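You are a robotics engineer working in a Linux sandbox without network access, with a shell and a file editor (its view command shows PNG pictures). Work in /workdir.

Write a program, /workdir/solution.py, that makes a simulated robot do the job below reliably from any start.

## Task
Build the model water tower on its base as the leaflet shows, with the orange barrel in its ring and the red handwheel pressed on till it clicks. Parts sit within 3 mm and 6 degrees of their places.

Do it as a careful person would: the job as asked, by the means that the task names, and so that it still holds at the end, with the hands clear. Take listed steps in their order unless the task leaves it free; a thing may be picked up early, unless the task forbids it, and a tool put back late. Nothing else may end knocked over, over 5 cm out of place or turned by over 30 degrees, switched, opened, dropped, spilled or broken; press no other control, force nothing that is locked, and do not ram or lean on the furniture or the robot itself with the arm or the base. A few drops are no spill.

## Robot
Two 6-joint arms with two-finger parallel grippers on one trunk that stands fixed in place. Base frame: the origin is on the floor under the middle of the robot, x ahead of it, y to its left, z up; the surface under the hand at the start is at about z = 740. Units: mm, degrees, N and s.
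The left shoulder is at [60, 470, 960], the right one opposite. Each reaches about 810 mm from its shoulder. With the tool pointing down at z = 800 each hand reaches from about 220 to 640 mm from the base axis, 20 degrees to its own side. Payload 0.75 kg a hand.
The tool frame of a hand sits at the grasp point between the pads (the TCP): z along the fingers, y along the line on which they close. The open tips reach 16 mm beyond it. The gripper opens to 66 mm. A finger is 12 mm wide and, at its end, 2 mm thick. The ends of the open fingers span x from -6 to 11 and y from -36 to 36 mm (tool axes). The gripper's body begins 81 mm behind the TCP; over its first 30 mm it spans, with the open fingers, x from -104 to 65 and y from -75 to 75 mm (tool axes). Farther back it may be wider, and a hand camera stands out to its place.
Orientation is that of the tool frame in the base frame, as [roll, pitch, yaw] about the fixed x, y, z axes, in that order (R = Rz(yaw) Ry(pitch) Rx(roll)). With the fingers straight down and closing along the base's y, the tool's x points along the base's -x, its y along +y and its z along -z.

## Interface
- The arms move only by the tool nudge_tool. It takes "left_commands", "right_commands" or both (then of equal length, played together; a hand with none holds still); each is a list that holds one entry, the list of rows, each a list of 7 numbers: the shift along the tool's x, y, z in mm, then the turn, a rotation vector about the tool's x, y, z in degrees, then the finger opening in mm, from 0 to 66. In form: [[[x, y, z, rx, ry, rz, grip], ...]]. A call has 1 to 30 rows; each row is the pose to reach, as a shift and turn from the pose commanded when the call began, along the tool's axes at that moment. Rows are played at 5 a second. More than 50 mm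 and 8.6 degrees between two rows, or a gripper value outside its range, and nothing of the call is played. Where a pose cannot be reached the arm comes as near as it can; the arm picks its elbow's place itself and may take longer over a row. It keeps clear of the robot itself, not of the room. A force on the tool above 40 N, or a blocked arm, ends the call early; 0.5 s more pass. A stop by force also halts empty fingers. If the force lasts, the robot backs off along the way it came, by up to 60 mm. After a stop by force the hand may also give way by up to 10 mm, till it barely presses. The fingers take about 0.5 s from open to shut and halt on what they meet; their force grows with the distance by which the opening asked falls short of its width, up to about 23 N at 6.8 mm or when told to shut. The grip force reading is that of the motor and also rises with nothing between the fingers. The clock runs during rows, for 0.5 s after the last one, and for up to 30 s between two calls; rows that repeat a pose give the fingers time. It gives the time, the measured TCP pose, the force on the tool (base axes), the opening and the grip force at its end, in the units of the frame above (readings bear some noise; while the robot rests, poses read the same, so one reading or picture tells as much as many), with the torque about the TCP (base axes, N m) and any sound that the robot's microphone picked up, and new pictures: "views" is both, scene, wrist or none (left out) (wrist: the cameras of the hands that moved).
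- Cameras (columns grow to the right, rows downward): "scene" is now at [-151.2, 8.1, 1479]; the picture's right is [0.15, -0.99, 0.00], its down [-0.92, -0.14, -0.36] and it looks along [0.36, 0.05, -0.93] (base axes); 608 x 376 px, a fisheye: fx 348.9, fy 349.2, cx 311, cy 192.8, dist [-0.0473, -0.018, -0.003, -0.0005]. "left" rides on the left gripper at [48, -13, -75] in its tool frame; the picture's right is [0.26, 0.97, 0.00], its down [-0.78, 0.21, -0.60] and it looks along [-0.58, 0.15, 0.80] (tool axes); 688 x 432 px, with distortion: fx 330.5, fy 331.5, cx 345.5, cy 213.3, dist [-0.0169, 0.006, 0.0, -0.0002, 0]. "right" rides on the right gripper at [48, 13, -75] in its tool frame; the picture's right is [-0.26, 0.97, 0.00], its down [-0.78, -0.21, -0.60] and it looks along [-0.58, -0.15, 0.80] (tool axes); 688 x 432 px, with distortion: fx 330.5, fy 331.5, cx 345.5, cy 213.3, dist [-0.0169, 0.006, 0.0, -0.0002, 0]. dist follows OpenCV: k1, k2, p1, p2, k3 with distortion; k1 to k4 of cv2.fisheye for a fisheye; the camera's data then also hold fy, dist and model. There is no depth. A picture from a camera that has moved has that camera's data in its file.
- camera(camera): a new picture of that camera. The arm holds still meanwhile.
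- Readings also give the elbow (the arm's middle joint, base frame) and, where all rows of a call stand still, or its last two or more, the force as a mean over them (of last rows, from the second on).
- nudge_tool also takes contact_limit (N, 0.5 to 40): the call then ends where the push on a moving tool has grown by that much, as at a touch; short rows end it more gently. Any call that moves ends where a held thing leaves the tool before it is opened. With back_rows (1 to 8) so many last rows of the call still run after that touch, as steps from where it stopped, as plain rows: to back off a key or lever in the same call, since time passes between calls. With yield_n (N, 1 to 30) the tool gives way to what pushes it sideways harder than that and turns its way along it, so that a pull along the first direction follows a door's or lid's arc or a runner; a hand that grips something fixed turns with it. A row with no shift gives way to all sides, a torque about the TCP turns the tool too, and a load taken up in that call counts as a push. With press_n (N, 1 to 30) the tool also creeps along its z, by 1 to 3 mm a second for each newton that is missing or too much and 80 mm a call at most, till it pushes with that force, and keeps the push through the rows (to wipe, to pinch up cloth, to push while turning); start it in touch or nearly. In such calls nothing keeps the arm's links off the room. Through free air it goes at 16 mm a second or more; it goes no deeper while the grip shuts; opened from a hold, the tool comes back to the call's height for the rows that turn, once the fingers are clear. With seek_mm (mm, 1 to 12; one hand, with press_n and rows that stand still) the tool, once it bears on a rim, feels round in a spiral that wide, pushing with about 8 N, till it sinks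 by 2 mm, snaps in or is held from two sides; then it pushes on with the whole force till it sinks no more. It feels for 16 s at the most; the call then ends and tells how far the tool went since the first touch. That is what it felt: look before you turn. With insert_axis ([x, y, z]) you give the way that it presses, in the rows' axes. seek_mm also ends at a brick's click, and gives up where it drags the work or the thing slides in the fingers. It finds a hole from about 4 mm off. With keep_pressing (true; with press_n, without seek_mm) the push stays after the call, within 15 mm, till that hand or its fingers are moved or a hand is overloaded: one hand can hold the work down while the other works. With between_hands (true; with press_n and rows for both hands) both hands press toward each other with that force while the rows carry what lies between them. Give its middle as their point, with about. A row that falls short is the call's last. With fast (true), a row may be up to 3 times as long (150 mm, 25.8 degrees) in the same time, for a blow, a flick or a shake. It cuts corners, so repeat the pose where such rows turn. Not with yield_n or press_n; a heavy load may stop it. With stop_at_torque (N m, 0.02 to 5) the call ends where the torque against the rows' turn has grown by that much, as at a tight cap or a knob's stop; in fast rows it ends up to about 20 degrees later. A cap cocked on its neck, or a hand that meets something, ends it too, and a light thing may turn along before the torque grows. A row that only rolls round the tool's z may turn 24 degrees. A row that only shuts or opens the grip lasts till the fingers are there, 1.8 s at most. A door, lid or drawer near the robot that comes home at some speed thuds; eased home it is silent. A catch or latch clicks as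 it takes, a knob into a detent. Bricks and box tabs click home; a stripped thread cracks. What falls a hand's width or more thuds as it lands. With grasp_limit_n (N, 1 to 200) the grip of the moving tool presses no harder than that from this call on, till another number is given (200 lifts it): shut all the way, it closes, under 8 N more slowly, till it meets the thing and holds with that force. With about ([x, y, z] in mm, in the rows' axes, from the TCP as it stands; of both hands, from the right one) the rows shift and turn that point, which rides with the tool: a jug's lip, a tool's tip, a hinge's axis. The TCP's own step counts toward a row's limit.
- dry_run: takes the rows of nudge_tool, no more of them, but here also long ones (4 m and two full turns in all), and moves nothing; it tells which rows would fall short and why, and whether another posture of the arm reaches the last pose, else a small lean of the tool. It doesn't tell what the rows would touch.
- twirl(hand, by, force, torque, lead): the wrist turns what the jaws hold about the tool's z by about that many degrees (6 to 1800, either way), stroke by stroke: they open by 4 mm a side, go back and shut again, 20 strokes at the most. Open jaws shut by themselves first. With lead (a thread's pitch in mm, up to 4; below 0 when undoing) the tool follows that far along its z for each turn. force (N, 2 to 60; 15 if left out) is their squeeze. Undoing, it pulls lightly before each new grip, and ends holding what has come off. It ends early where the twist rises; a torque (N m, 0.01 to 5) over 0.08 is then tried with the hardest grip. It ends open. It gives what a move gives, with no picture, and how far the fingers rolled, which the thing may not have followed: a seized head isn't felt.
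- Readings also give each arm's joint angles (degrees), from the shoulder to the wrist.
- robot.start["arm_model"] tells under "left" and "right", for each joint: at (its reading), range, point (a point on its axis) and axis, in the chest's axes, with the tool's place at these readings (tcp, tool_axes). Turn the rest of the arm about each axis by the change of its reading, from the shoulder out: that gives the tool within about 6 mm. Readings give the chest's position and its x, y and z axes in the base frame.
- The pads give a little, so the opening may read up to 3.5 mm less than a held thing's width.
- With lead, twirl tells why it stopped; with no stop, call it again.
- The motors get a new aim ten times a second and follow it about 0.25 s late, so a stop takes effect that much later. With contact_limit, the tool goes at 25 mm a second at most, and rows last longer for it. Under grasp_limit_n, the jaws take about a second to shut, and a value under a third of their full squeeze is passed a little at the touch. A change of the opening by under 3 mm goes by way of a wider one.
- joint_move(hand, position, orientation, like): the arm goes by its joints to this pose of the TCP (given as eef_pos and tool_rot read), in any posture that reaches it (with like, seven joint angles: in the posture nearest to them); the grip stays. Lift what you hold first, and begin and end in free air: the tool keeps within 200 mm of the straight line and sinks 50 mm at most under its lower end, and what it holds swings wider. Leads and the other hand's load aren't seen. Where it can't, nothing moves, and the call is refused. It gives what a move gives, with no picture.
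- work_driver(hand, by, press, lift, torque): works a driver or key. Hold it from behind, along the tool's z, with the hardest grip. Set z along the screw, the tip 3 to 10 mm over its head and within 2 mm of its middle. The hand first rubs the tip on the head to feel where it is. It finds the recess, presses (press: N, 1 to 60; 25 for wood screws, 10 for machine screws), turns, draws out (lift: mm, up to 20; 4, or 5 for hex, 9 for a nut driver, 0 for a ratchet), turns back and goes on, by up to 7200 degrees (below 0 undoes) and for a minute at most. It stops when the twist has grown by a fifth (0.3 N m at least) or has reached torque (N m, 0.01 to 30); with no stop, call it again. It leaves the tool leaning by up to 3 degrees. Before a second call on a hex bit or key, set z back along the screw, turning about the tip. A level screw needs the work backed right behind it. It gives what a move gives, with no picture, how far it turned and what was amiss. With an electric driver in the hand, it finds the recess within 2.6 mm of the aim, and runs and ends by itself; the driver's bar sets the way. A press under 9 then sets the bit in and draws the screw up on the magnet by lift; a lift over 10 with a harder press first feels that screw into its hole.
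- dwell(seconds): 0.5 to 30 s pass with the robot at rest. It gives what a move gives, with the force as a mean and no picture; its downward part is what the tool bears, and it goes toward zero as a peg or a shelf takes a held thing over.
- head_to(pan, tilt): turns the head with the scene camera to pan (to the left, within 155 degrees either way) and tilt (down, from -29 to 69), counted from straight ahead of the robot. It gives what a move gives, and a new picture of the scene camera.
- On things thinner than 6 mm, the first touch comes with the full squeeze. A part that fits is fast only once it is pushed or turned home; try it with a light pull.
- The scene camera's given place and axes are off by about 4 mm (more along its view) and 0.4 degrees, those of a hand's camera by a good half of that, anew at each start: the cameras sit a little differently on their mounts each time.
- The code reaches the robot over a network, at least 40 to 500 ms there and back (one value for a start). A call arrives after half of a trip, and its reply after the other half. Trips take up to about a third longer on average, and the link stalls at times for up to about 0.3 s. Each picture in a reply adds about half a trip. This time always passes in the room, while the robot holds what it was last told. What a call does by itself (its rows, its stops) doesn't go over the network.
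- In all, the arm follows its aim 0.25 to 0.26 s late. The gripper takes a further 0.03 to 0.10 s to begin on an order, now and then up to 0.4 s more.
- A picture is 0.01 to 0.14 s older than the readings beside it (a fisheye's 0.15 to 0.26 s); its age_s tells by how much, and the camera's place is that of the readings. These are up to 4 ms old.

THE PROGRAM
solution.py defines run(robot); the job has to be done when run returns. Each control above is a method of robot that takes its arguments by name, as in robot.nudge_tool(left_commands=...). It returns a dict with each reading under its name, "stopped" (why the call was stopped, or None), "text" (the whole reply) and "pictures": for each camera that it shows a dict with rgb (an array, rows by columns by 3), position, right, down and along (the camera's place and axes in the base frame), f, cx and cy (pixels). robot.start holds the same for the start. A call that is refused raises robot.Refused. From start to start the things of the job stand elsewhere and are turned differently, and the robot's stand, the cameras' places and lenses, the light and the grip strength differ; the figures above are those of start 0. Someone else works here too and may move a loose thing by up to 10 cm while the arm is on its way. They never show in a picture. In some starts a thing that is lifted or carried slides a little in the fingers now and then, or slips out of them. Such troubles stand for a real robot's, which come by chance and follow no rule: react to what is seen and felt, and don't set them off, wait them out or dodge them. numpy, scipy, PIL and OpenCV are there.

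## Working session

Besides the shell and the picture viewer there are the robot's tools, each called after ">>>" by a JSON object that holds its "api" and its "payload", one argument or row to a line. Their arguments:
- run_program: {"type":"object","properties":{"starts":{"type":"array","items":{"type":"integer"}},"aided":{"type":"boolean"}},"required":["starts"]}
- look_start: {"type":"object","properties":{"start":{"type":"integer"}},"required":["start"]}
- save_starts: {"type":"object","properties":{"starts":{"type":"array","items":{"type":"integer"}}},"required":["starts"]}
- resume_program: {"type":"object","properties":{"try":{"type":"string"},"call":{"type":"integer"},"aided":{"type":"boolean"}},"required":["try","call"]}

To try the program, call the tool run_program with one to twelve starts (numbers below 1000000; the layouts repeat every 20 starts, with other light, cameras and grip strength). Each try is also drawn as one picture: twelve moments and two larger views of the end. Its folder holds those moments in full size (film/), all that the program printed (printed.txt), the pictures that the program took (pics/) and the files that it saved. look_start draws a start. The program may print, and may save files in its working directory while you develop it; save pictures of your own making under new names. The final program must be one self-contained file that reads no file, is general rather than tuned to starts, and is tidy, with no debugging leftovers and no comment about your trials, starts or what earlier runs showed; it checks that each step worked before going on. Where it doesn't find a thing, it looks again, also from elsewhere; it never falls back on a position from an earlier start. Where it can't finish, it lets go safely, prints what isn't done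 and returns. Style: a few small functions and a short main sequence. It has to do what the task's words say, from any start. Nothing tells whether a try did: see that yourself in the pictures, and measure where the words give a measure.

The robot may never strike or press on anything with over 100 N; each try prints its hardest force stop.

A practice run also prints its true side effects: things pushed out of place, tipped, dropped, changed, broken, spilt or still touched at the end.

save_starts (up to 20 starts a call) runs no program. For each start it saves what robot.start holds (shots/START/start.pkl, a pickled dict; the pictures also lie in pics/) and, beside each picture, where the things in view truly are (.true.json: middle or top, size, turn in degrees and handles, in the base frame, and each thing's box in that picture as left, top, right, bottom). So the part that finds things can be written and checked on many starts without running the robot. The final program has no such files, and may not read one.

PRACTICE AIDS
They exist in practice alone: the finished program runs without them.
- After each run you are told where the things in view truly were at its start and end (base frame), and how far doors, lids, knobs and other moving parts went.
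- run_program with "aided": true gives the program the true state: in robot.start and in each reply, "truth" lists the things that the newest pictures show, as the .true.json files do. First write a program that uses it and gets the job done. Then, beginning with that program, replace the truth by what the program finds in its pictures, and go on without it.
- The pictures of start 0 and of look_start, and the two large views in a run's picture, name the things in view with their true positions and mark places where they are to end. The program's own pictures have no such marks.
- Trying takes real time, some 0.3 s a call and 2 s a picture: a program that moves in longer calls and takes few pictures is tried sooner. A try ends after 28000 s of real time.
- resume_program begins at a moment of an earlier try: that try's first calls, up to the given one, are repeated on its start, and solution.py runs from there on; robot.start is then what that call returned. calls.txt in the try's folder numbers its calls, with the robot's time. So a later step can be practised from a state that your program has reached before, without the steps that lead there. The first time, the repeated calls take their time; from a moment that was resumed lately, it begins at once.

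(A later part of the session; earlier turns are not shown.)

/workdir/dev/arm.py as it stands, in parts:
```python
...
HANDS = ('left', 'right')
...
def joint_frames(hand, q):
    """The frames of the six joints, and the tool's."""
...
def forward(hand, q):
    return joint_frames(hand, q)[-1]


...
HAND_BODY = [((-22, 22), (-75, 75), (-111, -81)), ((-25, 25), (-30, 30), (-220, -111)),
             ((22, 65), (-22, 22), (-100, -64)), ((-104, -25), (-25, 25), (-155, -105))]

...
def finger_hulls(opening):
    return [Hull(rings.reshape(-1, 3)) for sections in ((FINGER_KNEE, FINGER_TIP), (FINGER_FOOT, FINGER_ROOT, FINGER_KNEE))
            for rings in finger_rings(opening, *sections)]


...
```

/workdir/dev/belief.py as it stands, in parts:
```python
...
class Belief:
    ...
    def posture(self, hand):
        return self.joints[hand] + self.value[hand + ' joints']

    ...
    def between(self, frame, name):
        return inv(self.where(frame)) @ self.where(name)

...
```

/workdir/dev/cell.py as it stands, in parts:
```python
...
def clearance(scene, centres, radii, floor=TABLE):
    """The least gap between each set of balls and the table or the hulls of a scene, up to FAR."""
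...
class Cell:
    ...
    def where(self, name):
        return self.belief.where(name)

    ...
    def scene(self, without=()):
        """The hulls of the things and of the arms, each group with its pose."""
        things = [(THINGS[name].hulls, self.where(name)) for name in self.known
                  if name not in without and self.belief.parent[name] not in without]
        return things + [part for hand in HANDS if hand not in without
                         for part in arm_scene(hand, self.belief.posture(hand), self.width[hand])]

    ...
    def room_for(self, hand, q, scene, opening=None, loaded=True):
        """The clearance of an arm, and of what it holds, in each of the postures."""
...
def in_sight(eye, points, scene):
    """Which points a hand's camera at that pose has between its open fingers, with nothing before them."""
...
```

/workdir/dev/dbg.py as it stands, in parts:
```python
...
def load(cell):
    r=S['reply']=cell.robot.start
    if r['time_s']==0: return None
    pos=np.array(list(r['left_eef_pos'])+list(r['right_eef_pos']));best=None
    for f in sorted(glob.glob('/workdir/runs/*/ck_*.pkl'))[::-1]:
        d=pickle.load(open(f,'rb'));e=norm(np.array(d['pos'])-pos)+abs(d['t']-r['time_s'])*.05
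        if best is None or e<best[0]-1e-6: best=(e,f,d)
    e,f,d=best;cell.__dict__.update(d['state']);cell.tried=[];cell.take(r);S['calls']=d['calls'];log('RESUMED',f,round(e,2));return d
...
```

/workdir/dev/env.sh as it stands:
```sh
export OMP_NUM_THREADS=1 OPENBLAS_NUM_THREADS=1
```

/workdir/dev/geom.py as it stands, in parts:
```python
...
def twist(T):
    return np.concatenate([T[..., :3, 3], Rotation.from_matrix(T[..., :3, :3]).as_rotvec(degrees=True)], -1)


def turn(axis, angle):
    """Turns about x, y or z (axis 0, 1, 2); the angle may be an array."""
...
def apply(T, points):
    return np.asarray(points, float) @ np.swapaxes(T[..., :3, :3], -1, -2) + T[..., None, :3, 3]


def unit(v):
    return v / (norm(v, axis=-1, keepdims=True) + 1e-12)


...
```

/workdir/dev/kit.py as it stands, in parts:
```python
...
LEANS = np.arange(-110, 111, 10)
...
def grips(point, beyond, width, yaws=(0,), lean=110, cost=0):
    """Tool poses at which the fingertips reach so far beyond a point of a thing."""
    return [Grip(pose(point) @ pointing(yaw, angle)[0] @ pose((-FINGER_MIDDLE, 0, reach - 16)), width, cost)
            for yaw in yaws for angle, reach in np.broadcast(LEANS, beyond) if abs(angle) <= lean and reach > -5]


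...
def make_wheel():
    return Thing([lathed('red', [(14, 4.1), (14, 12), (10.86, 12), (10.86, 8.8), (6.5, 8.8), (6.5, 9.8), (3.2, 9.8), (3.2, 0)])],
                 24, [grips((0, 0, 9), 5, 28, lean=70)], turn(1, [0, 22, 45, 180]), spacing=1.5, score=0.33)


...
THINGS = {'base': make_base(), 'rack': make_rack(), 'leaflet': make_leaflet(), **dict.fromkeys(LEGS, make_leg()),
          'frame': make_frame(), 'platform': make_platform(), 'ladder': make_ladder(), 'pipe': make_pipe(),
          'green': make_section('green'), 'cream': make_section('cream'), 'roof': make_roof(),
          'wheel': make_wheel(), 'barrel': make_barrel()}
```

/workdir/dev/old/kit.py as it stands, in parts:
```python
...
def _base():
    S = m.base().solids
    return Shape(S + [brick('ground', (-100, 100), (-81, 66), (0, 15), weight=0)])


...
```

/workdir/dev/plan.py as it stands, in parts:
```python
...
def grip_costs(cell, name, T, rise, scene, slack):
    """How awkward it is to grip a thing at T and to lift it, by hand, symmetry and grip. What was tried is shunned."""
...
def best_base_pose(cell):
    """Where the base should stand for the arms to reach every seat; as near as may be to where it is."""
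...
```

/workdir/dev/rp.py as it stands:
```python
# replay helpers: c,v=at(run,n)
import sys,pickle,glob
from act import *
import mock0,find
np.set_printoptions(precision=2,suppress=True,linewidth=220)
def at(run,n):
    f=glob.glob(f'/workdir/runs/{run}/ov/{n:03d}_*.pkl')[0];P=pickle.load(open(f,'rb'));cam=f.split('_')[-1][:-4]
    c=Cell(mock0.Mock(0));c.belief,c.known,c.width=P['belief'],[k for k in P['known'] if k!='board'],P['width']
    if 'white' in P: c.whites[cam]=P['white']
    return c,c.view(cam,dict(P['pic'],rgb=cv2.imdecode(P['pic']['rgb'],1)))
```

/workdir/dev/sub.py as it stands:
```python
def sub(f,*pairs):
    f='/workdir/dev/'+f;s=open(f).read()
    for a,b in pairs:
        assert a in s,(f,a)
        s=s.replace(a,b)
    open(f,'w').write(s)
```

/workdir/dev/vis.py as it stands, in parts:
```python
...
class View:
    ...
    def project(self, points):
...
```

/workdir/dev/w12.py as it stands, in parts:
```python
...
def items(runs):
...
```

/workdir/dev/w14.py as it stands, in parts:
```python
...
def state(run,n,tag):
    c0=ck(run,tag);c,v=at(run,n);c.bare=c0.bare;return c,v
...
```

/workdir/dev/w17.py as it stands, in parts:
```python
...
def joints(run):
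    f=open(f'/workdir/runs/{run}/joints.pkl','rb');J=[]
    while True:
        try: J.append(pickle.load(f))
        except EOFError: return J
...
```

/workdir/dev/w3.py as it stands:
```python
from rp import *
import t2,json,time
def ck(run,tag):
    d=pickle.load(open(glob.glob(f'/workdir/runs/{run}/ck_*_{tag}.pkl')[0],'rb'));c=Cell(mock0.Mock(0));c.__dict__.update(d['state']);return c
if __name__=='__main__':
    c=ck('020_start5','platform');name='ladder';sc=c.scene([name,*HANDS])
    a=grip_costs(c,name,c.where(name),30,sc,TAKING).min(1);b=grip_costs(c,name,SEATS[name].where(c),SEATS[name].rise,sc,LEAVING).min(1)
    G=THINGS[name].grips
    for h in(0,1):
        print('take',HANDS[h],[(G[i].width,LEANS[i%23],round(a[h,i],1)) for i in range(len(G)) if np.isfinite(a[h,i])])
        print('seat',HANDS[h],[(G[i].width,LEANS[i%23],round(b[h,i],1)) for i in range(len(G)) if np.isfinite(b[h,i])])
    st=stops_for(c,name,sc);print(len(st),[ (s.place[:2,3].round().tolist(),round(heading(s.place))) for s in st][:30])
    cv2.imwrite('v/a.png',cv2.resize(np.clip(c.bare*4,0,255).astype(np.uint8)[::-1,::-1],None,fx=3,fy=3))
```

View /workdir/dev/v/a.png

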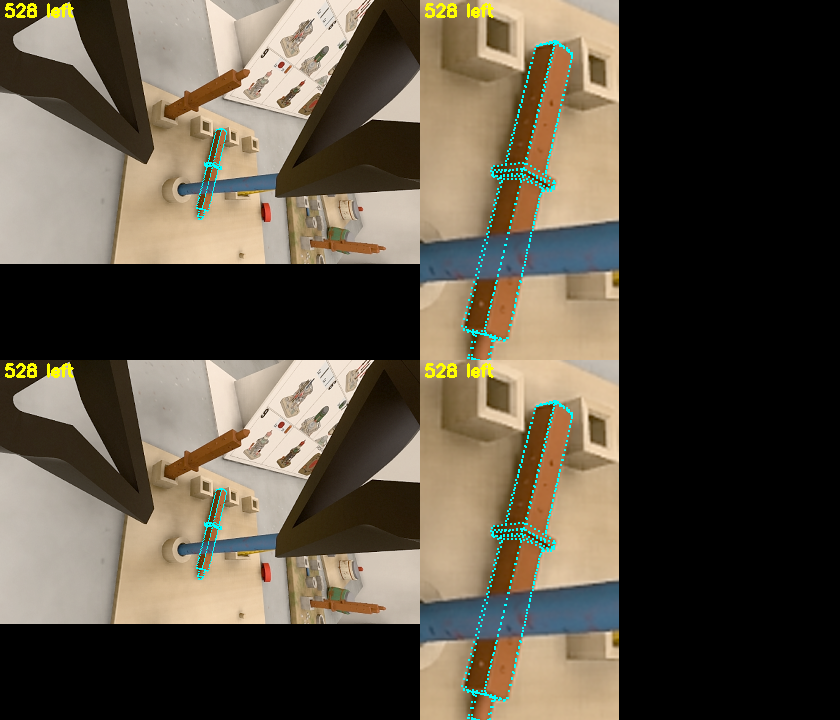

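```bash
cd /workdir/dev; . ./env.sh; cat > w23.py <<'E'
from w14 import *
for run,n,hand,later in(('027_start104',590,'right',591),('027_start105',628,'left',629)):
    c,v=state(run,n,'roof');f=open(f'/workdir/runs/{run}/joints.pkl','rb')
    while True:
        d=pickle.load(f)
        if d['n']==later: break
    for tag,q in(('before',c.belief.posture(hand)),('after',d['q']+c.belief.value[hand+' joints'])):
        T=forward(hand,q);print(tag,q,T[:3,3],'x',T[:3,0],'z',T[:3,2])
        for i,h in enumerate(BODY_HULLS+finger_hulls(44)):
            P=apply(T,h.corners);k=P[:,2].argmin();print('  ',i,P[k].round(),end='')
        print('\n  room',c.room_for(hand,q,c.scene(['wheel',*HANDS]),44),{n:round(float(c.room_for(hand,q,[(THINGS[n].hulls,c.where(n))],44)),1) for n in('base','rack','leaflet','barrel')})
    print(d['W'],joint_frames(hand,q)[2][:3,3],joint_frames(hand,q)[3][:3,3])
E
python w23.py; python ov.py 027_start104 2 560 590f 597f; cp v/a.png v/b.png; python ov.py 027_start105 2 560 628f 623f; python - <<'E'
import cv2,numpy as np
a,b=cv2.imread('v/b.png'),cv2.imread('v/a.png');cv2.imwrite('v/a.png',np.vstack([a[:360],b[:360]]))
E
```

```text
before [ 28.8  35.1 125.3 101.3  43.7  26. ] [ 341.7 -160.7  761.7] x [0.  0.6 0.8] z [-0.   0.8 -0.6]
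   0 [ 417. -238.  795.]   1 [ 372. -262.  813.]   2 [ 364. -196.  819.]   3 [ 366. -308.  748.]   4 [ 366. -150.  750.]   5 [ 320. -149.  750.]   6 [ 388. -207.  771.]   7 [ 314. -207.  772.]
  room 10.017644868876543 {'base': 10.0, 'rack': 10.0, 'leaflet': 10.0, 'barrel': 10.0}
after [ 29.4  36.1 124.  103.   42.8  26.8] [ 348.3 -155.6  758. ] x [0.  0.6 0.8] z [ 0.   0.8 -0.6]
   0 [ 421. -235.  791.]   1 [ 375. -258.  809.]   2 [ 370. -192.  815.]   3 [ 367. -304.  745.]   4 [ 373. -145.  746.]   5 [ 327. -144.  747.]   6 [ 393. -203.  767.]   7 [ 319. -201.  769.]
  room 6.199211251060403 {'base': 6.2, 'rack': 6.2, 'leaflet': 6.2, 'barrel': 6.2}
[ -8.  -15.2  25.6  -3.6   0.3  -0.7] [ 255.7 -359.6 1167.5] [ 344.7 -309.3  885.4]
before [-30.1  36.6 121.   99.6  43.6  29.2] [489.  378.1 763.1] x [0.5 0.3 0.8] z [ 0.7  0.4 -0.6]
   0 [460. 274. 796.]   1 [416. 300. 813.]   2 [469. 341. 820.]   3 [375. 282. 748.]   4 [511. 363. 752.]   5 [488. 403. 752.]   6 [472. 315. 772.]   7 [435. 378. 773.]
  room 10.278674713751291 {'base': 10.8, 'rack': 10.3, 'leaflet': 10.8, 'barrel': 10.8}
after [-29.4  37.1 120.  102.   42.4  29.2] [497.8 374.9 762. ] x [0.6 0.3 0.8] z [ 0.7  0.4 -0.6]
   0 [394. 404. 796.]   1 [394. 353. 812.]   2 [456. 377. 819.]   3 [357. 327. 747.]   4 [518. 361. 751.]   5 [496. 402. 751.]   6 [470. 329. 771.]   7 [435. 393. 771.]
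  room 9.405028130138538 {'base': 9.8, 'rack': 9.4, 'leaflet': 9.8, 'barrel': 9.8}
[-18.8  -0.6  26.8  -1.9   3.3  -1. ] [ 259.1  358.  1163.4] [360.8 300.8 887. ]
```

View /workdir/dev/v/a.png

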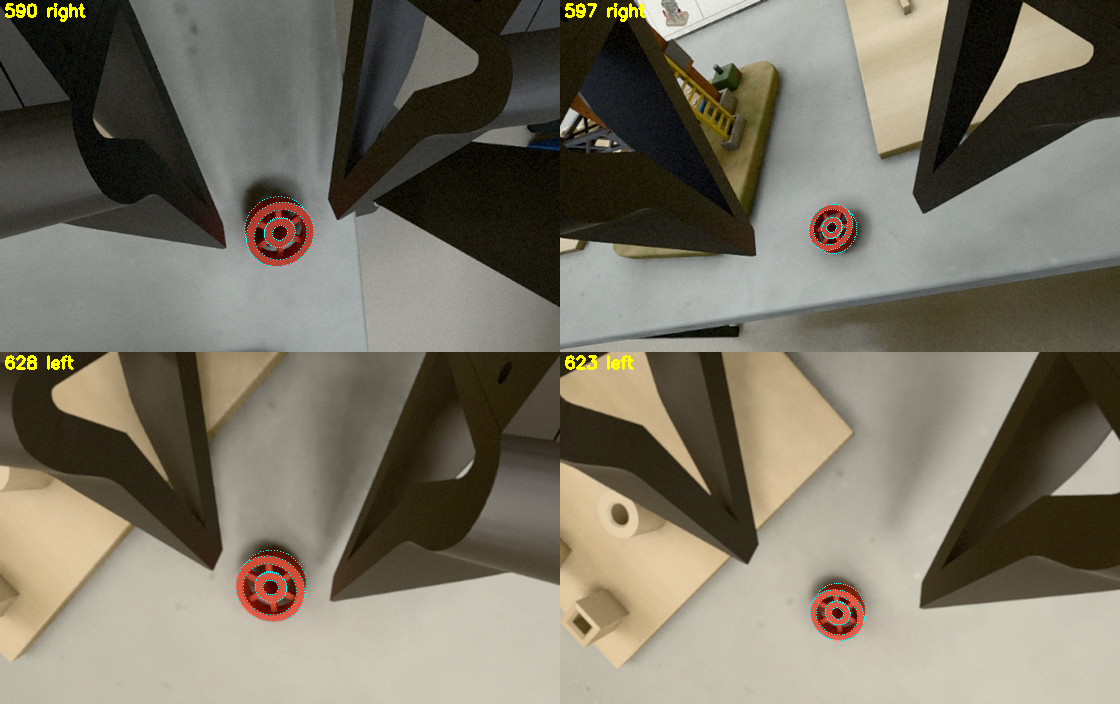

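```bash
cd /workdir/dev; . ./env.sh; cat > w24.py <<'E'
# lowest corner of the hand's body vs force, over all plays
from act import *
import pickle,glob,sys,collections
R=[]
for f in sorted(sum([glob.glob(f'/workdir/runs/{r}_start*/joints.pkl') for r in sys.argv[1:]],[])):
    F=open(f,'rb');cks=glob.glob(f[:-10]+'ck_*_base.pkl')
    if not cks: continue
    b=pickle.load(open(cks[0],'rb'))['state']['belief']
    while True:
        try: d=pickle.load(F)
        except EOFError: break
        h=d['hand'];T=forward(h,d['q']+b.value[h+' joints'])@b.value[h]
        z=[apply(T,x.corners)[:,2].min() for x in BODY_HULLS];k=int(np.argmin(z))
        if z[k]<772: R.append((f.split('/')[-2],d['n'],k,z[k],d['W'][2],d['held'],d['stack'][-4:-2]))
best={}
for r in R:
    key=(r[0],r[1]//25)
    if key not in best or r[3]<best[key][3]: best[key]=r
for r in sorted(best.values(),key=lambda r:r[3])[:45]: print(r[0],r[1],r[2],round(r[3]),r[4],*r[5],*r[6])
E
python w24.py 023 024 025 027; grep -h "plan wheel" ../runs/02[457]_*/log.txt | awk '{print $7, ($0~/STOP/?"stop":"seat")}' | sort | uniq -c
```

```text
027_start104 591 3 746 25.6 slide2 slide
027_start105 629 3 747 26.8 slide2 slide
024_start63 706 2 749 -4.7 barrel slide2 slide
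025_start84 645 2 749 3.3 pick set_grip
027_start103 628 2 750 -4.5 barrel slide2 slide
027_start104 612 2 750 3.2 grasp set_grip
023_start44 792 2 751 2.6 pick set_grip
023_start53 893 2 751 3.5 barrel slide2 slide
024_start75 649 3 751 10.0 barrel slide2 slide
023_start45 667 3 752 3.1 pick set_grip
023_start44 720 3 753 28.5 slide2 slide
023_start44 653 3 753 31.0 slide2 slide
023_start44 725 3 753 29.9 slide2 slide
023_start44 648 3 753 28.6 slide2 slide
023_start44 675 3 753 31.7 slide2 slide
023_start44 773 3 753 20.5 slide2 slide
023_start44 600 3 753 24.6 slide2 slide
023_start44 599 3 753 22.6 slide2 slide
023_start45 686 3 755 2.8 barrel slide2 slide
023_start48 687 2 757 1.4 pick set_grip
027_start103 623 2 757 0.7 barrel slide2 slide
025_start88 774 2 758 4.8 pick set_grip
025_start97 815 2 758 3.8 pick set_grip
027_start102 672 3 759 2.8 grasp set_grip
024_start75 652 3 760 11.6 barrel slide2 slide
027_start106 670 3 762 11.1 barrel slide2 slide
025_start97 829 2 762 1.8 barrel slide2 slide
024_start78 939 2 763 -1.9 let_go set_grip
024_start78 864 2 763 5.4 wheel slide2 slide
025_start81 716 2 764 7.9 wheel slide2 slide
024_start78 887 3 764 1.7 pick set_grip
024_start78 621 3 764 2.2 pick set_grip
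027_start106 632 3 764 24.3 barrel slide2 slide
024_start78 812 3 764 0.8 pick set_grip
024_start78 792 2 765 -0.3 let_go set_grip
027_start106 624 3 765 24.0 barrel slide2 slide
024_start78 749 2 765 1.9 wheel slide2 slide
024_start66 684 3 765 24.3 barrel slide2 slide
024_start78 750 2 765 1.4 wheel slide2 slide
024_start78 664 3 765 2.0 pick set_grip
027_start102 697 3 765 -0.6 let_go set_grip
023_start48 649 3 765 4.0 pick set_grip
025_start88 789 2 766 3.0 barrel slide2 slide
024_start78 918 2 766 2.4 pick set_grip
024_start78 675 3 766 0.5 let_go set_grip
      3 0 stop
      5 10 stop
      3 20 stop
     25 30 seat
      2 30 stop
     12 40 seat
     20 40 stop
     12 50 seat
      1 60 seat
```

```bash
cd /workdir/dev; . ./env.sh; grep -A48 "pass_gate .* barrel" ../runs/027_start106/log.txt | grep -v " see " | cut -c1-150 | head -24; grep "plan barrel" ../runs/027_start10[26]/log.txt ../runs/024_start66/log.txt | cut -c9-170; cat > w25.py <<'E'
from w14 import *
for run,n,hand in(('027_start106',624,'left'),('027_start106',632,'left'),('024_start66',684,'left'),('027_start102',None,'left')):
    c=ck(run,'wheel');f=open(f'/workdir/runs/{run}/joints.pkl','rb');D=[]
    try:
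        while True: D.append(pickle.load(f))
    except EOFError: pass
    d=[d for d in D if d['n']==n][0] if n else max([d for d in D if d['held']==['barrel']],key=lambda d:d['W'][2]);hand=d['hand']
    q=d['q']+c.belief.value[hand+' joints'];T=forward(hand,q);F,M=d['W'][:3],d['W'][3:]
    print(run,d['n'],'W',d['W'],'lever(tool)',T[:3,:3].T@np.cross(F,M)/(F@F)*1000,'x',T[:3,0])
    P=apply(T,[(-104,y,-95) for y in(-25,0,25)]);print('  block edge',P.round().tolist(),{k:round(float(clearance([(THINGS[k].hulls,c.where(k))],P,0,floor=0)),1) for k in('base','rack')})
E
python w25.py
```

```text
1237.2 #618     pass_gate left barrel [5.5 base] 2
1239.7 #621      slide left by [ -0.1   0.8 -17.9] miss [ 6.4 -2.1 13. ] [-0.5 -0.4  0.9] F[-3.2  2.5 22.1] w20.3
1241.0 #622      slide left by [ -6.4   2.1 -13. ] miss [ 5.9 -2.  13.4] [-0.8 -0.5  0.6] F[-5.2  7.6 24.2] w20.3
1242.3 #623      slide left by [ -5.9   2.  -13.4] miss [ 5.9 -2.1 13.4] [-0.8 -0.6  0.6] F[-3.8  3.9 24.9] w20.3
1243.6 #624      restart left
1244.6 #625      slide left by [ -5.9   2.1 -13.4] miss [ 4.8 -1.8 13.4] [-0.5 -1.   0.3] F[-1.5  0.9  2.7] w20.3
1247.0 #628      slide left by [ -4.5   2.2 -15.7] miss [ 5.8 -2.7 16.2] [-0.9 -1.1  0.4] F[-2.9  3.4 22.4] w20.3
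1248.3 #629      restart left
1249.3 #630      slide left by [ -5.8   2.7 -16.2] miss [ 6.2 -2.5 16.9] [-0.9 -1.1  0.5] F[-2.5  1.2  3.4] w20.3
1250.8 #631      slide left by [ -6.2   2.5 -16.9] miss [ 5.5 -2.7 16.2] [-1.1 -1.5  0. ] F[-2.   2.5 18.8] w20.3
1252.1 #632      restart left
1253.1 #633      slide left by [ -5.5   2.7 -16.2] miss [ 5.7 -2.6 16.9] [-1.1 -1.5  0.1] F[-2.   0.2  0.5] w20.3
1258.6 #634      slide left by [ -5.7   2.6 -23.4] miss [ 6.9 -3.2 23.3] [-1.4 -1.4  0.4] F[-9.3  6.8 25.5] w20.3
1260.4 #635      slide left by [ -8.7   7.3 -23.3] miss [ 7.3 -6.8 23.8] [-1.7 -2.3  0. ] F[ 1.7 -3.5 11.7] w20.3
1260.4 #635      sink left barrel 2
1261.9 #636       slide left by [ -4.7   1.  -14.1] miss [ 1.4 -0.5  5.6] [-0.4 -0.6  0.1] F[-1.4  1.3 -0.2] w20.3
1261.9 #636       wiggle left 1.0
1267.5 #638       slide left by [  1.5   3.  -16. ] miss [-0.7 -2.1  5.5] [-0.2  0.2  0.2] F[-6.   3.8  9.2] w20.3
1267.5 #638       wiggle left 1.0
1272.7 #640       slide left by [ 1.   2.1 -5.6] miss [ 0.9 -2.9  6. ] [-0.   0.1  0.3] F[-5.3  2.6  7.7] w20.3
1272.7 #640       wiggle left 1.0
1277.7 #642       slide left by [-0.5  2.8 -8.3] miss [ 0.9 -2.9  8.5] [-0.4 -0.3  0.2] F[-6.1  4.  11. ] w20.3
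1277.7 #642       wiggle left 1.2
1282.7 #644       slide left by [ -1.4   3.4 -10.2] miss [ 1.9 -3.7 10.3] [-0.4 -0.2  0.3] F[-7.5  5.3 14.5] w20.3
027_start102/log.txt:1179.4 #662    plan barrel left lean 50 w21.5 from [384.8 143.4 747.2] -0 tilt 1 to seat [529.4   8.5 752.6] -167 0.6s
027_start106/log.txt:1205.0 #605    plan barrel left lean 50 w21.5 from [554.6 195.8 749.1] -174 tilt 90 to seat [407.2  63.  752.2] -91 1.1s
024_start66/log.txt:1245.8 #659    plan barrel left lean 50 w21.5 from [554.4 195.8 748.4] 176 tilt 89 to seat [407.5  62.6 751.6] -91 25.8s
027_start106 624 W [-3.1  2.9 24.   3.5 -1.   0.9] lever(tool) [ -91.3   -3.8 -126. ] x [-0.2 -0.5  0.8]
  block edge [[478.0, 195.0, 764.0], [454.0, 201.0, 761.0], [430.0, 208.0, 758.0]] {'base': 30.0, 'rack': 8.7}
027_start106 632 W [-1.3  3.2 24.3  3.7 -1.   0.7] lever(tool) [ -96.    -2.5 -126.4] x [-0.2 -0.5  0.9]
  block edge [[479.0, 194.0, 764.0], [455.0, 200.0, 761.0], [431.0, 207.0, 758.0]] {'base': 30.0, 'rack': 9.7}
024_start66 684 W [-4.2  4.7 24.3  3.4 -0.8  1.1] lever(tool) [ -92.1   -0.4 -114.4] x [-0.2 -0.5  0.9]
  block edge [[479.0, 198.0, 764.0], [455.0, 204.0, 761.0], [431.0, 210.0, 758.0]] {'base': 30.0, 'rack': 9.3}
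027_start102 690 W [-11.1   4.6  18.4   2.5  -0.    0.9] lever(tool) [-82.2 -10.5 -87. ] x [ 0.1 -0.5  0.8]
  block edge [[562.0, 153.0, 762.0], [537.0, 154.0, 765.0], [513.0, 154.0, 768.0]] {'base': 30.0, 'rack': -0.3}
```

```bash
cd /workdir/dev; . ./env.sh; cat > w26.py <<'E'
# pictures in which the other hand's block is in view, broadside
from rp import *
from tools import sheet
import os
from scipy.spatial import ConvexHull
C=[]
for f in sorted(glob.glob('/workdir/runs/027_start10[0246]/ov/*t.pkl')):
    P=pickle.load(open(f,'rb'));b=P['belief'];cam=f.split('_')[-1][:-4];T=b.between(cam+' eye',OTHER[cam])
    p=apply(T,[(-90,0,-110)])[0];s=unit(p)
    if p[2]>80 and abs(p[0]/p[2])<.75 and -.55<p[1]/p[2]<.1: C.append((abs(s@T[:3,1]),p[2],f,cam))
ims=[]
for c_ in sorted(C,key=lambda c:-c[0]+c[1]/900)[:3]+sorted(C,key=lambda c:c[0]+c[1]/900)[:1]:
    _,_,f,cam=c_;c,v=at(f.split('/')[-3],int(os.path.basename(f)[:3]));T=c.belief.between(v.eye,OTHER[cam]);im=np.clip(255*(v.rgb[:,:,::-1]/255.)**.5,0,255).astype(np.uint8).copy()
    for sides in HAND_BODY:
        K=np.array(list(product(*sides)),float)
        for i in range(8):
            for j in range(i):
                if (K[i]!=K[j]).sum()==1:
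                    L=apply(T,np.linspace(K[i],K[j],25));L=L[L[:,2]>20]
                    for x,y in v.project(L).round().astype(int) if len(L) else ():
                        if 0<=x<688 and 0<=y<432: im[y,x]=(0,255,255)
    ims.append(im[::-1,::-1].copy());print(c_)
cv2.imwrite('v/a.png',np.vstack([np.hstack(ims[:2]),np.hstack(ims[2:])]))
E
python w26.py
```

```text
(np.float64(0.8965738580607403), np.float64(117.62284132046821), '/workdir/runs/027_start102/ov/572_left.pkl', 'left')
(np.float64(0.9094705634425307), np.float64(200.12093200290303), '/workdir/runs/027_start104/ov/324_left.pkl', 'left')
(np.float64(0.8839637370214104), np.float64(195.31388228473844), '/workdir/runs/027_start100/ov/599_right.pkl', 'right')
(np.float64(0.1460107807395874), np.float64(210.0379786892547), '/workdir/runs/027_start100/ov/528_left.pkl', 'left')
```

View /workdir/dev/v/a.png

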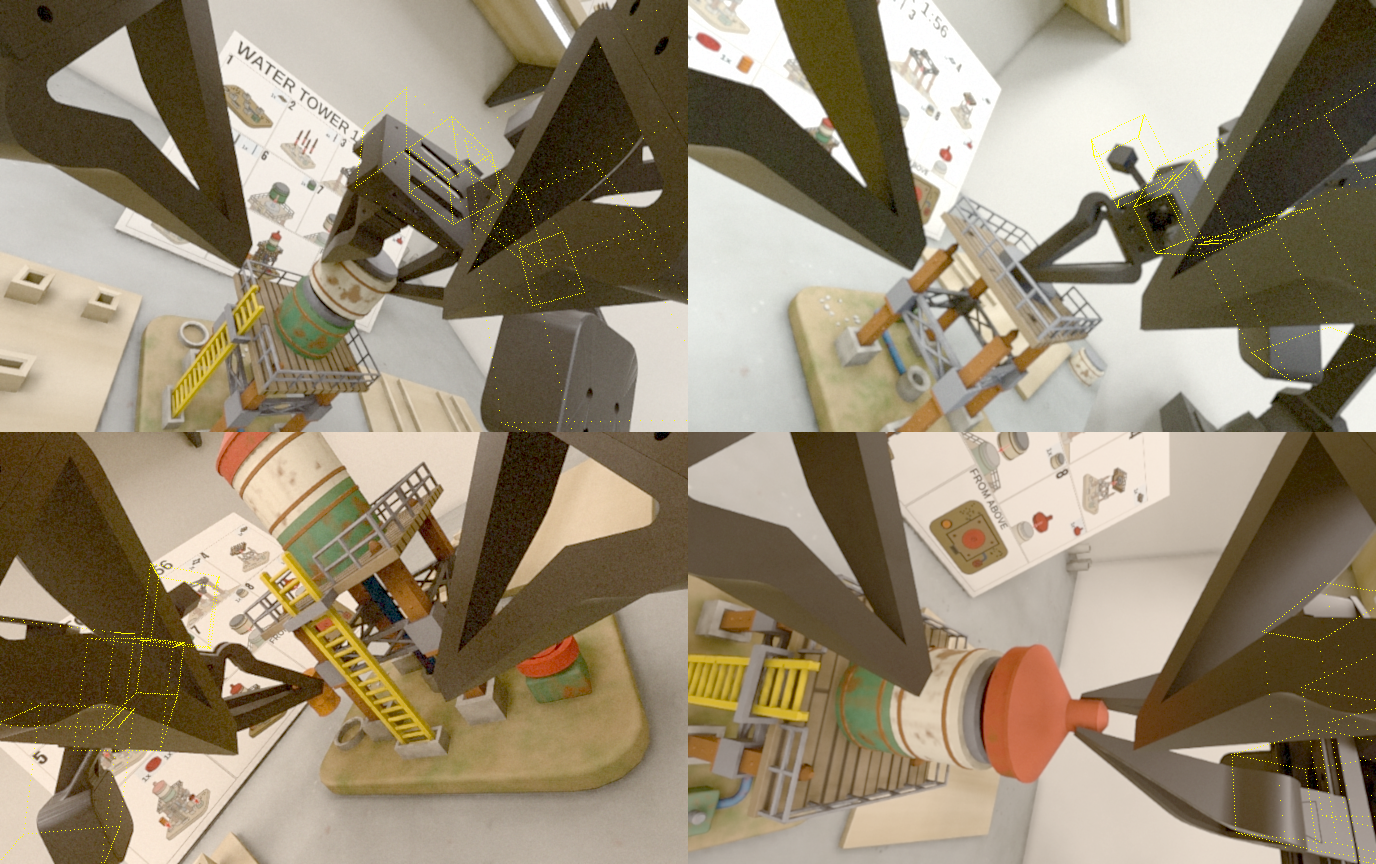

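```bash
cd /workdir/dev; . ./env.sh; cat > w27.py <<'E'
from rp import *
import os
C=[];K=np.array(list(product((-115,-60),(-25,25),(-150,-90))),float)
for f in sorted(glob.glob('/workdir/runs/027_start1*/ov/*t.pkl')):
    n=int(os.path.basename(f)[:3])
    if n<100 or n%2: continue
    P=pickle.load(open(f,'rb'));b=P['belief'];cam=f.split('_')[-1][:-4];T=b.between(cam+' eye',OTHER[cam])
    p=apply(T,[(-90,0,-120)])[0];s=T[:3,:3].T@unit(p)
    if 100<p[2]<330: C.append((in_sight(np.eye(4),apply(T,K),[]).mean(),s,p[2],f,cam))
pickle.dump(C,open('/tmp/C.pkl','wb'));print(len(C),np.sort([c[0] for c in C])[::-1][:40:3])
E
python w27.py; cat > w28.py <<'E'
from rp import *
import os,sys
C=pickle.load(open('/tmp/C.pkl','rb'));ims=[]
for axis in ([0,1,0],[0,-1,0],[1,0,0],[0,0,-1],[.6,0,-.8],[-.3,.95,0]):
    c_=max(C,key=lambda c:c[0]+1.5*c[1]@axis);_,s,_,f,cam=c_;c,v=at(f.split('/')[-3],int(os.path.basename(f)[:3]));T=c.belief.between(v.eye,OTHER[cam])
    # resample the picture onto a plane through the block, facing the camera
    k=int(np.argmax(abs(s)));u,w=[i for i in range(3) if i!=k];lo=np.array([-150,-80,-190]);N=160*3
    G=np.zeros((N,N,3));G[...,k]=(-90,0,-115)[k];G[...,u]=lo[u]+np.arange(N)[None]/3;G[...,w]=lo[w]+np.arange(N)[:,None]/3
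    px=v.project(apply(T,G.reshape(-1,3))).reshape(N,N,2).astype(np.float32)
    im=cv2.remap(np.clip(255*(v.rgb[:,:,::-1]/255.)**.55,0,255).astype(np.uint8),px,None,cv2.INTER_CUBIC)
    for g in range(0,160,20):
        im[g*3,::4]=im[::4,g*3]=(0,255,255);cv2.putText(im,str(lo[u]+g),(g*3,12),0,.4,(0,0,255),1);cv2.putText(im,str(lo[w]+g),(0,g*3+4),0,.4,(255,0,0),1)
    cv2.putText(im,'xyz'[u]+'xyz'[w]+str(s.round(2))+OTHER[cam],(40,N-8),0,.5,(0,0,255),1);ims.append(im);print(c_[:3])
cv2.imwrite('v/a.png',np.vstack([np.hstack(ims[:3]),np.hstack(ims[3:])]))
E
python w28.py
```

```text
427 [1.   0.75 0.62 0.5  0.5  0.5  0.5  0.5  0.38 0.38 0.38 0.38 0.38 0.25]
(np.float64(1.0), array([0.28, 0.69, 0.66]), np.float64(191.84804808501605))
(np.float64(0.75), array([-0.49, -0.87, -0.1 ]), np.float64(243.87050389952165))
(np.float64(0.5), array([ 0.9 , -0.42, -0.1 ]), np.float64(116.98201191681329))
(np.float64(0.875), array([-0.53, -0.38, -0.76]), np.float64(316.1678017986145))
(np.float64(0.75), array([ 0.52,  0.31, -0.79]), np.float64(307.3457288175515))
(np.float64(1.0), array([0.28, 0.69, 0.66]), np.float64(191.84804808501605))
```

View /workdir/dev/v/a.png

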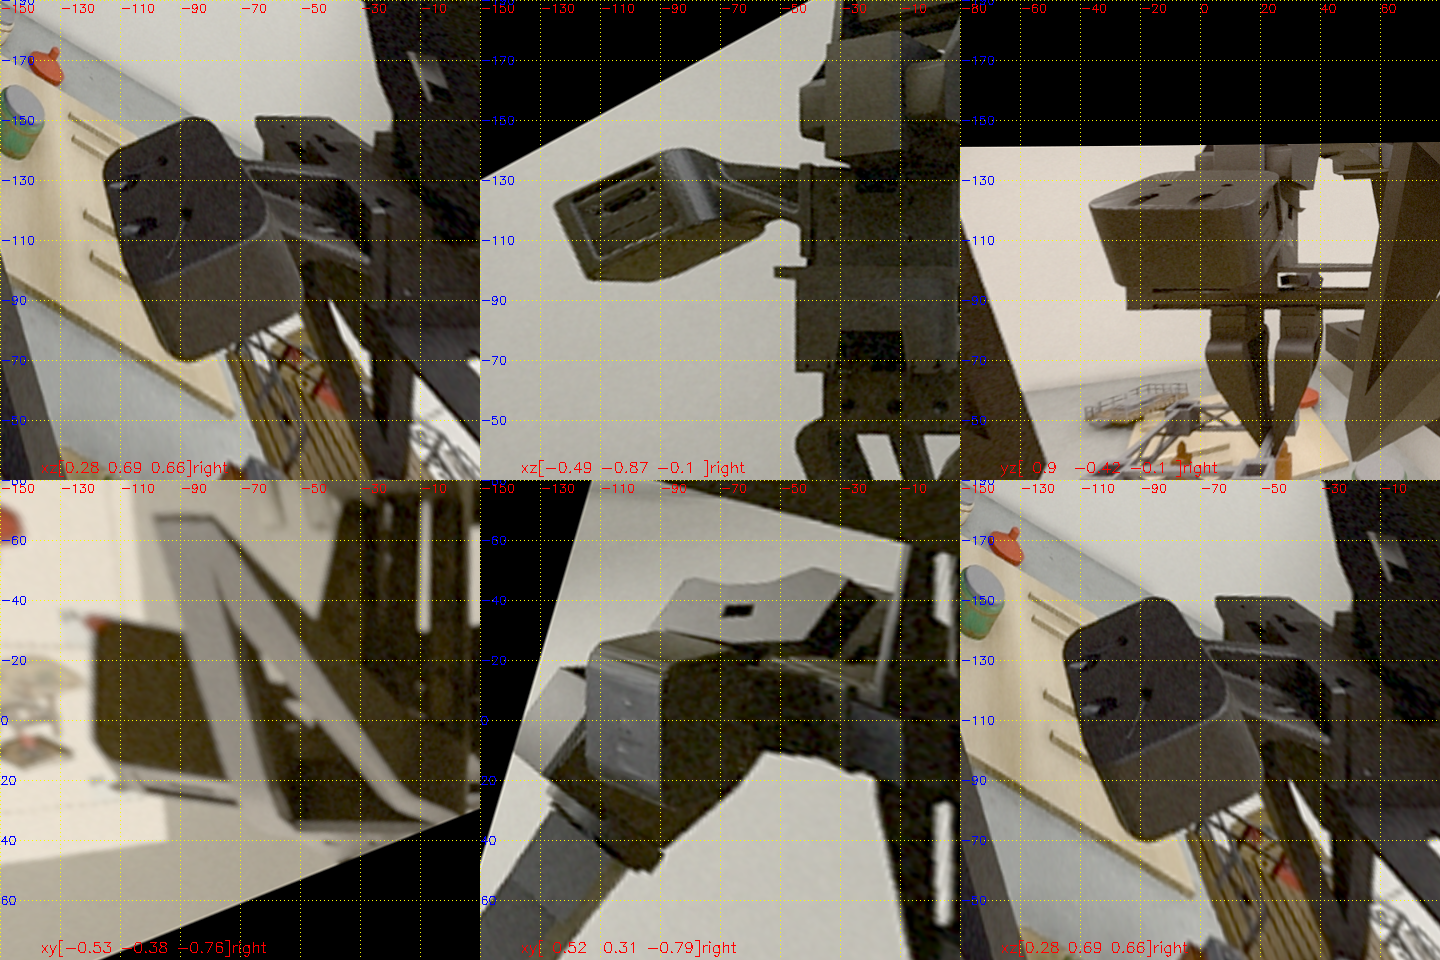

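```bash
cd /workdir/dev; . ./env.sh; cat > e14.py <<'E'
from sub import sub
sub('arm.py',
('''((-104, -25), (-25, 25), (-155, -105))]''','''((-86, -25), (-25, 25), (-141, -105)),
             ((-110, -86), (-24, 24), (-140, -98))]'''))
sub('kit.py',
('''                 24, [grips((0, 0, 9), 5, 28, lean=70)], turn(1''','''                 24, [grips((0, 0, 9), np.where(LEANS > -50, 5, -9), 28, lean=50)], turn(1'''))
E
python e14.py; cat > w29.py <<'E'
from w3 import *
import sys,os
runs={}
for f in sorted(glob.glob('/workdir/runs/02[457]_start*/ck_*_survey.pkl')): r=f.split('/')[-2];runs[int(r[9:])%20]=r
for L in sorted(runs)[int(sys.argv[1])::2]:
    c=ck(runs[L],'survey');t=time.process_time();T=best_base_pose(c);S=c.where('base');B=S if T is None else T;out=[]
    tower=[(THINGS['base'].hulls,B)]+[(THINGS[n].hulls,B@s.place) for n,s in SEATS.items()];ar=[(THINGS[n].hulls,c.where(n)) for n in('rack','leaflet')]
    for n in('wheel','barrel','ladder'):
        i=list(SEATS).index(n);a=grip_costs(c,n,c.where(n),THINGS[n].lift,c.scene(['base',*HANDS,*list(SEATS)[:i+1]]),TAKING).min(1);b=grip_costs(c,n,B@SEATS[n].place,SEATS[n].rise,ar+tower[:i+1],LEAVING).min(1)
        out.append(f'{n} take {a.min():.1f} seat {b.min():.1f} direct {(a+b).min():.1f}')
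    print(L,(B-S)[:2,3].round(),round(twist(B@inv(S))[5]),*out,f'{time.process_time()-t:.0f}s',flush=True)
E
(timeout 560 python w29.py 0 > /tmp/a0.txt 2>&1 &) ; timeout 560 python w29.py 1 > /tmp/a1.txt 2>&1; sleep 10; cat /tmp/a0.txt /tmp/a1.txt | sort -n
```

```text
0 [0. 0.] 0 wheel take 0.8 seat 1.1 direct 2.3 barrel take 0.4 seat 1.1 direct 2.3 ladder take 0.1 seat 0.8 direct 1.1 4s
1 [-125.  -18.] -85 wheel take 0.5 seat 0.8 direct inf barrel take 0.2 seat 0.8 direct 1.3 ladder take 0.1 seat 0.8 direct 1.2 29s
2 [-22.  36.] 26 wheel take 0.7 seat 0.9 direct 2.2 barrel take 0.2 seat 1.8 direct 2.8 ladder take 0.1 seat 1.1 direct 1.5 22s
3 [0. 0.] 0 wheel take 0.6 seat 0.9 direct inf barrel take 0.7 seat 0.8 direct 2.8 ladder take 0.1 seat 0.7 direct 1.7 37s
4 [-42.   0.] 0 wheel take 0.7 seat 2.8 direct inf barrel take 0.2 seat 0.8 direct 1.4 ladder take 0.1 seat 0.8 direct 3.0 20s
5 [-22.  36.] 85 wheel take 0.6 seat 0.8 direct inf barrel take 0.2 seat 0.8 direct 1.3 ladder take 0.2 seat 1.2 direct 1.7 9s
6 [0. 0.] 0 wheel take 0.6 seat 0.8 direct 3.2 barrel take 0.7 seat 0.8 direct 3.9 ladder take 0.1 seat 1.0 direct 1.4 10s
7 [-22.   0.] -26 wheel take 0.6 seat 0.9 direct 4.9 barrel take 0.2 seat 0.8 direct 1.4 ladder take 0.1 seat 1.0 direct 1.4 9s
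8 [-42.   0.] 13 wheel take 0.6 seat 2.4 direct 3.7 barrel take 0.2 seat 0.8 direct 2.3 ladder take 0.1 seat 1.4 direct 2.0 13s
9 [-22.  36.] -13 wheel take 0.6 seat 0.8 direct 1.8 barrel take 0.3 seat 0.8 direct 1.4 ladder take 0.1 seat 1.2 direct 1.7 18s
10 [-22.  36.] -26 wheel take 0.9 seat 1.0 direct inf barrel take 0.5 seat 0.8 direct 1.4 ladder take 0.1 seat 1.0 direct 1.4 28s
11 [-22.  36.] 26 wheel take 0.9 seat 0.9 direct 2.3 barrel take 1.2 seat 1.6 direct inf ladder take 0.1 seat 1.0 direct 1.4 12s
12 [0. 0.] 0 wheel take 0.6 seat 1.8 direct 3.1 barrel take 0.3 seat 0.9 direct inf ladder take 0.1 seat 1.8 direct 2.4 22s
13 [42.  0.] 0 wheel take 0.8 seat 1.0 direct 2.5 barrel take 1.1 seat 1.7 direct 4.2 ladder take 0.1 seat 0.8 direct 1.0 6s
14 [-22.  36.] -13 wheel take 0.7 seat 0.8 direct inf barrel take 0.4 seat 0.8 direct 1.4 ladder take 0.1 seat 1.0 direct 1.4 25s
15 [0. 0.] 0 wheel take 0.9 seat 0.8 direct inf barrel take 0.6 seat 0.8 direct 3.0 ladder take 0.1 seat 1.0 direct 1.4 16s
16 [0. 0.] 0 wheel take 0.6 seat 0.8 direct 2.6 barrel take 0.2 seat 0.8 direct 1.3 ladder take 0.1 seat 1.1 direct 2.7 16s
17 [-125.   36.] 13 wheel take 2.7 seat 0.9 direct 4.1 barrel take 0.2 seat 1.2 direct 2.1 ladder take 0.1 seat 0.8 direct 1.1 46s
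18 [-22.  36.] -13 wheel take 0.8 seat 2.0 direct inf barrel take 0.2 seat 0.8 direct 1.4 ladder take 0.1 seat 0.8 direct 3.5 21s
19 [-42.   0.] 13 wheel take 0.9 seat 1.2 direct inf barrel take 0.3 seat 0.9 direct 1.4 ladder take 0.1 seat 0.8 direct 3.2 25s
```

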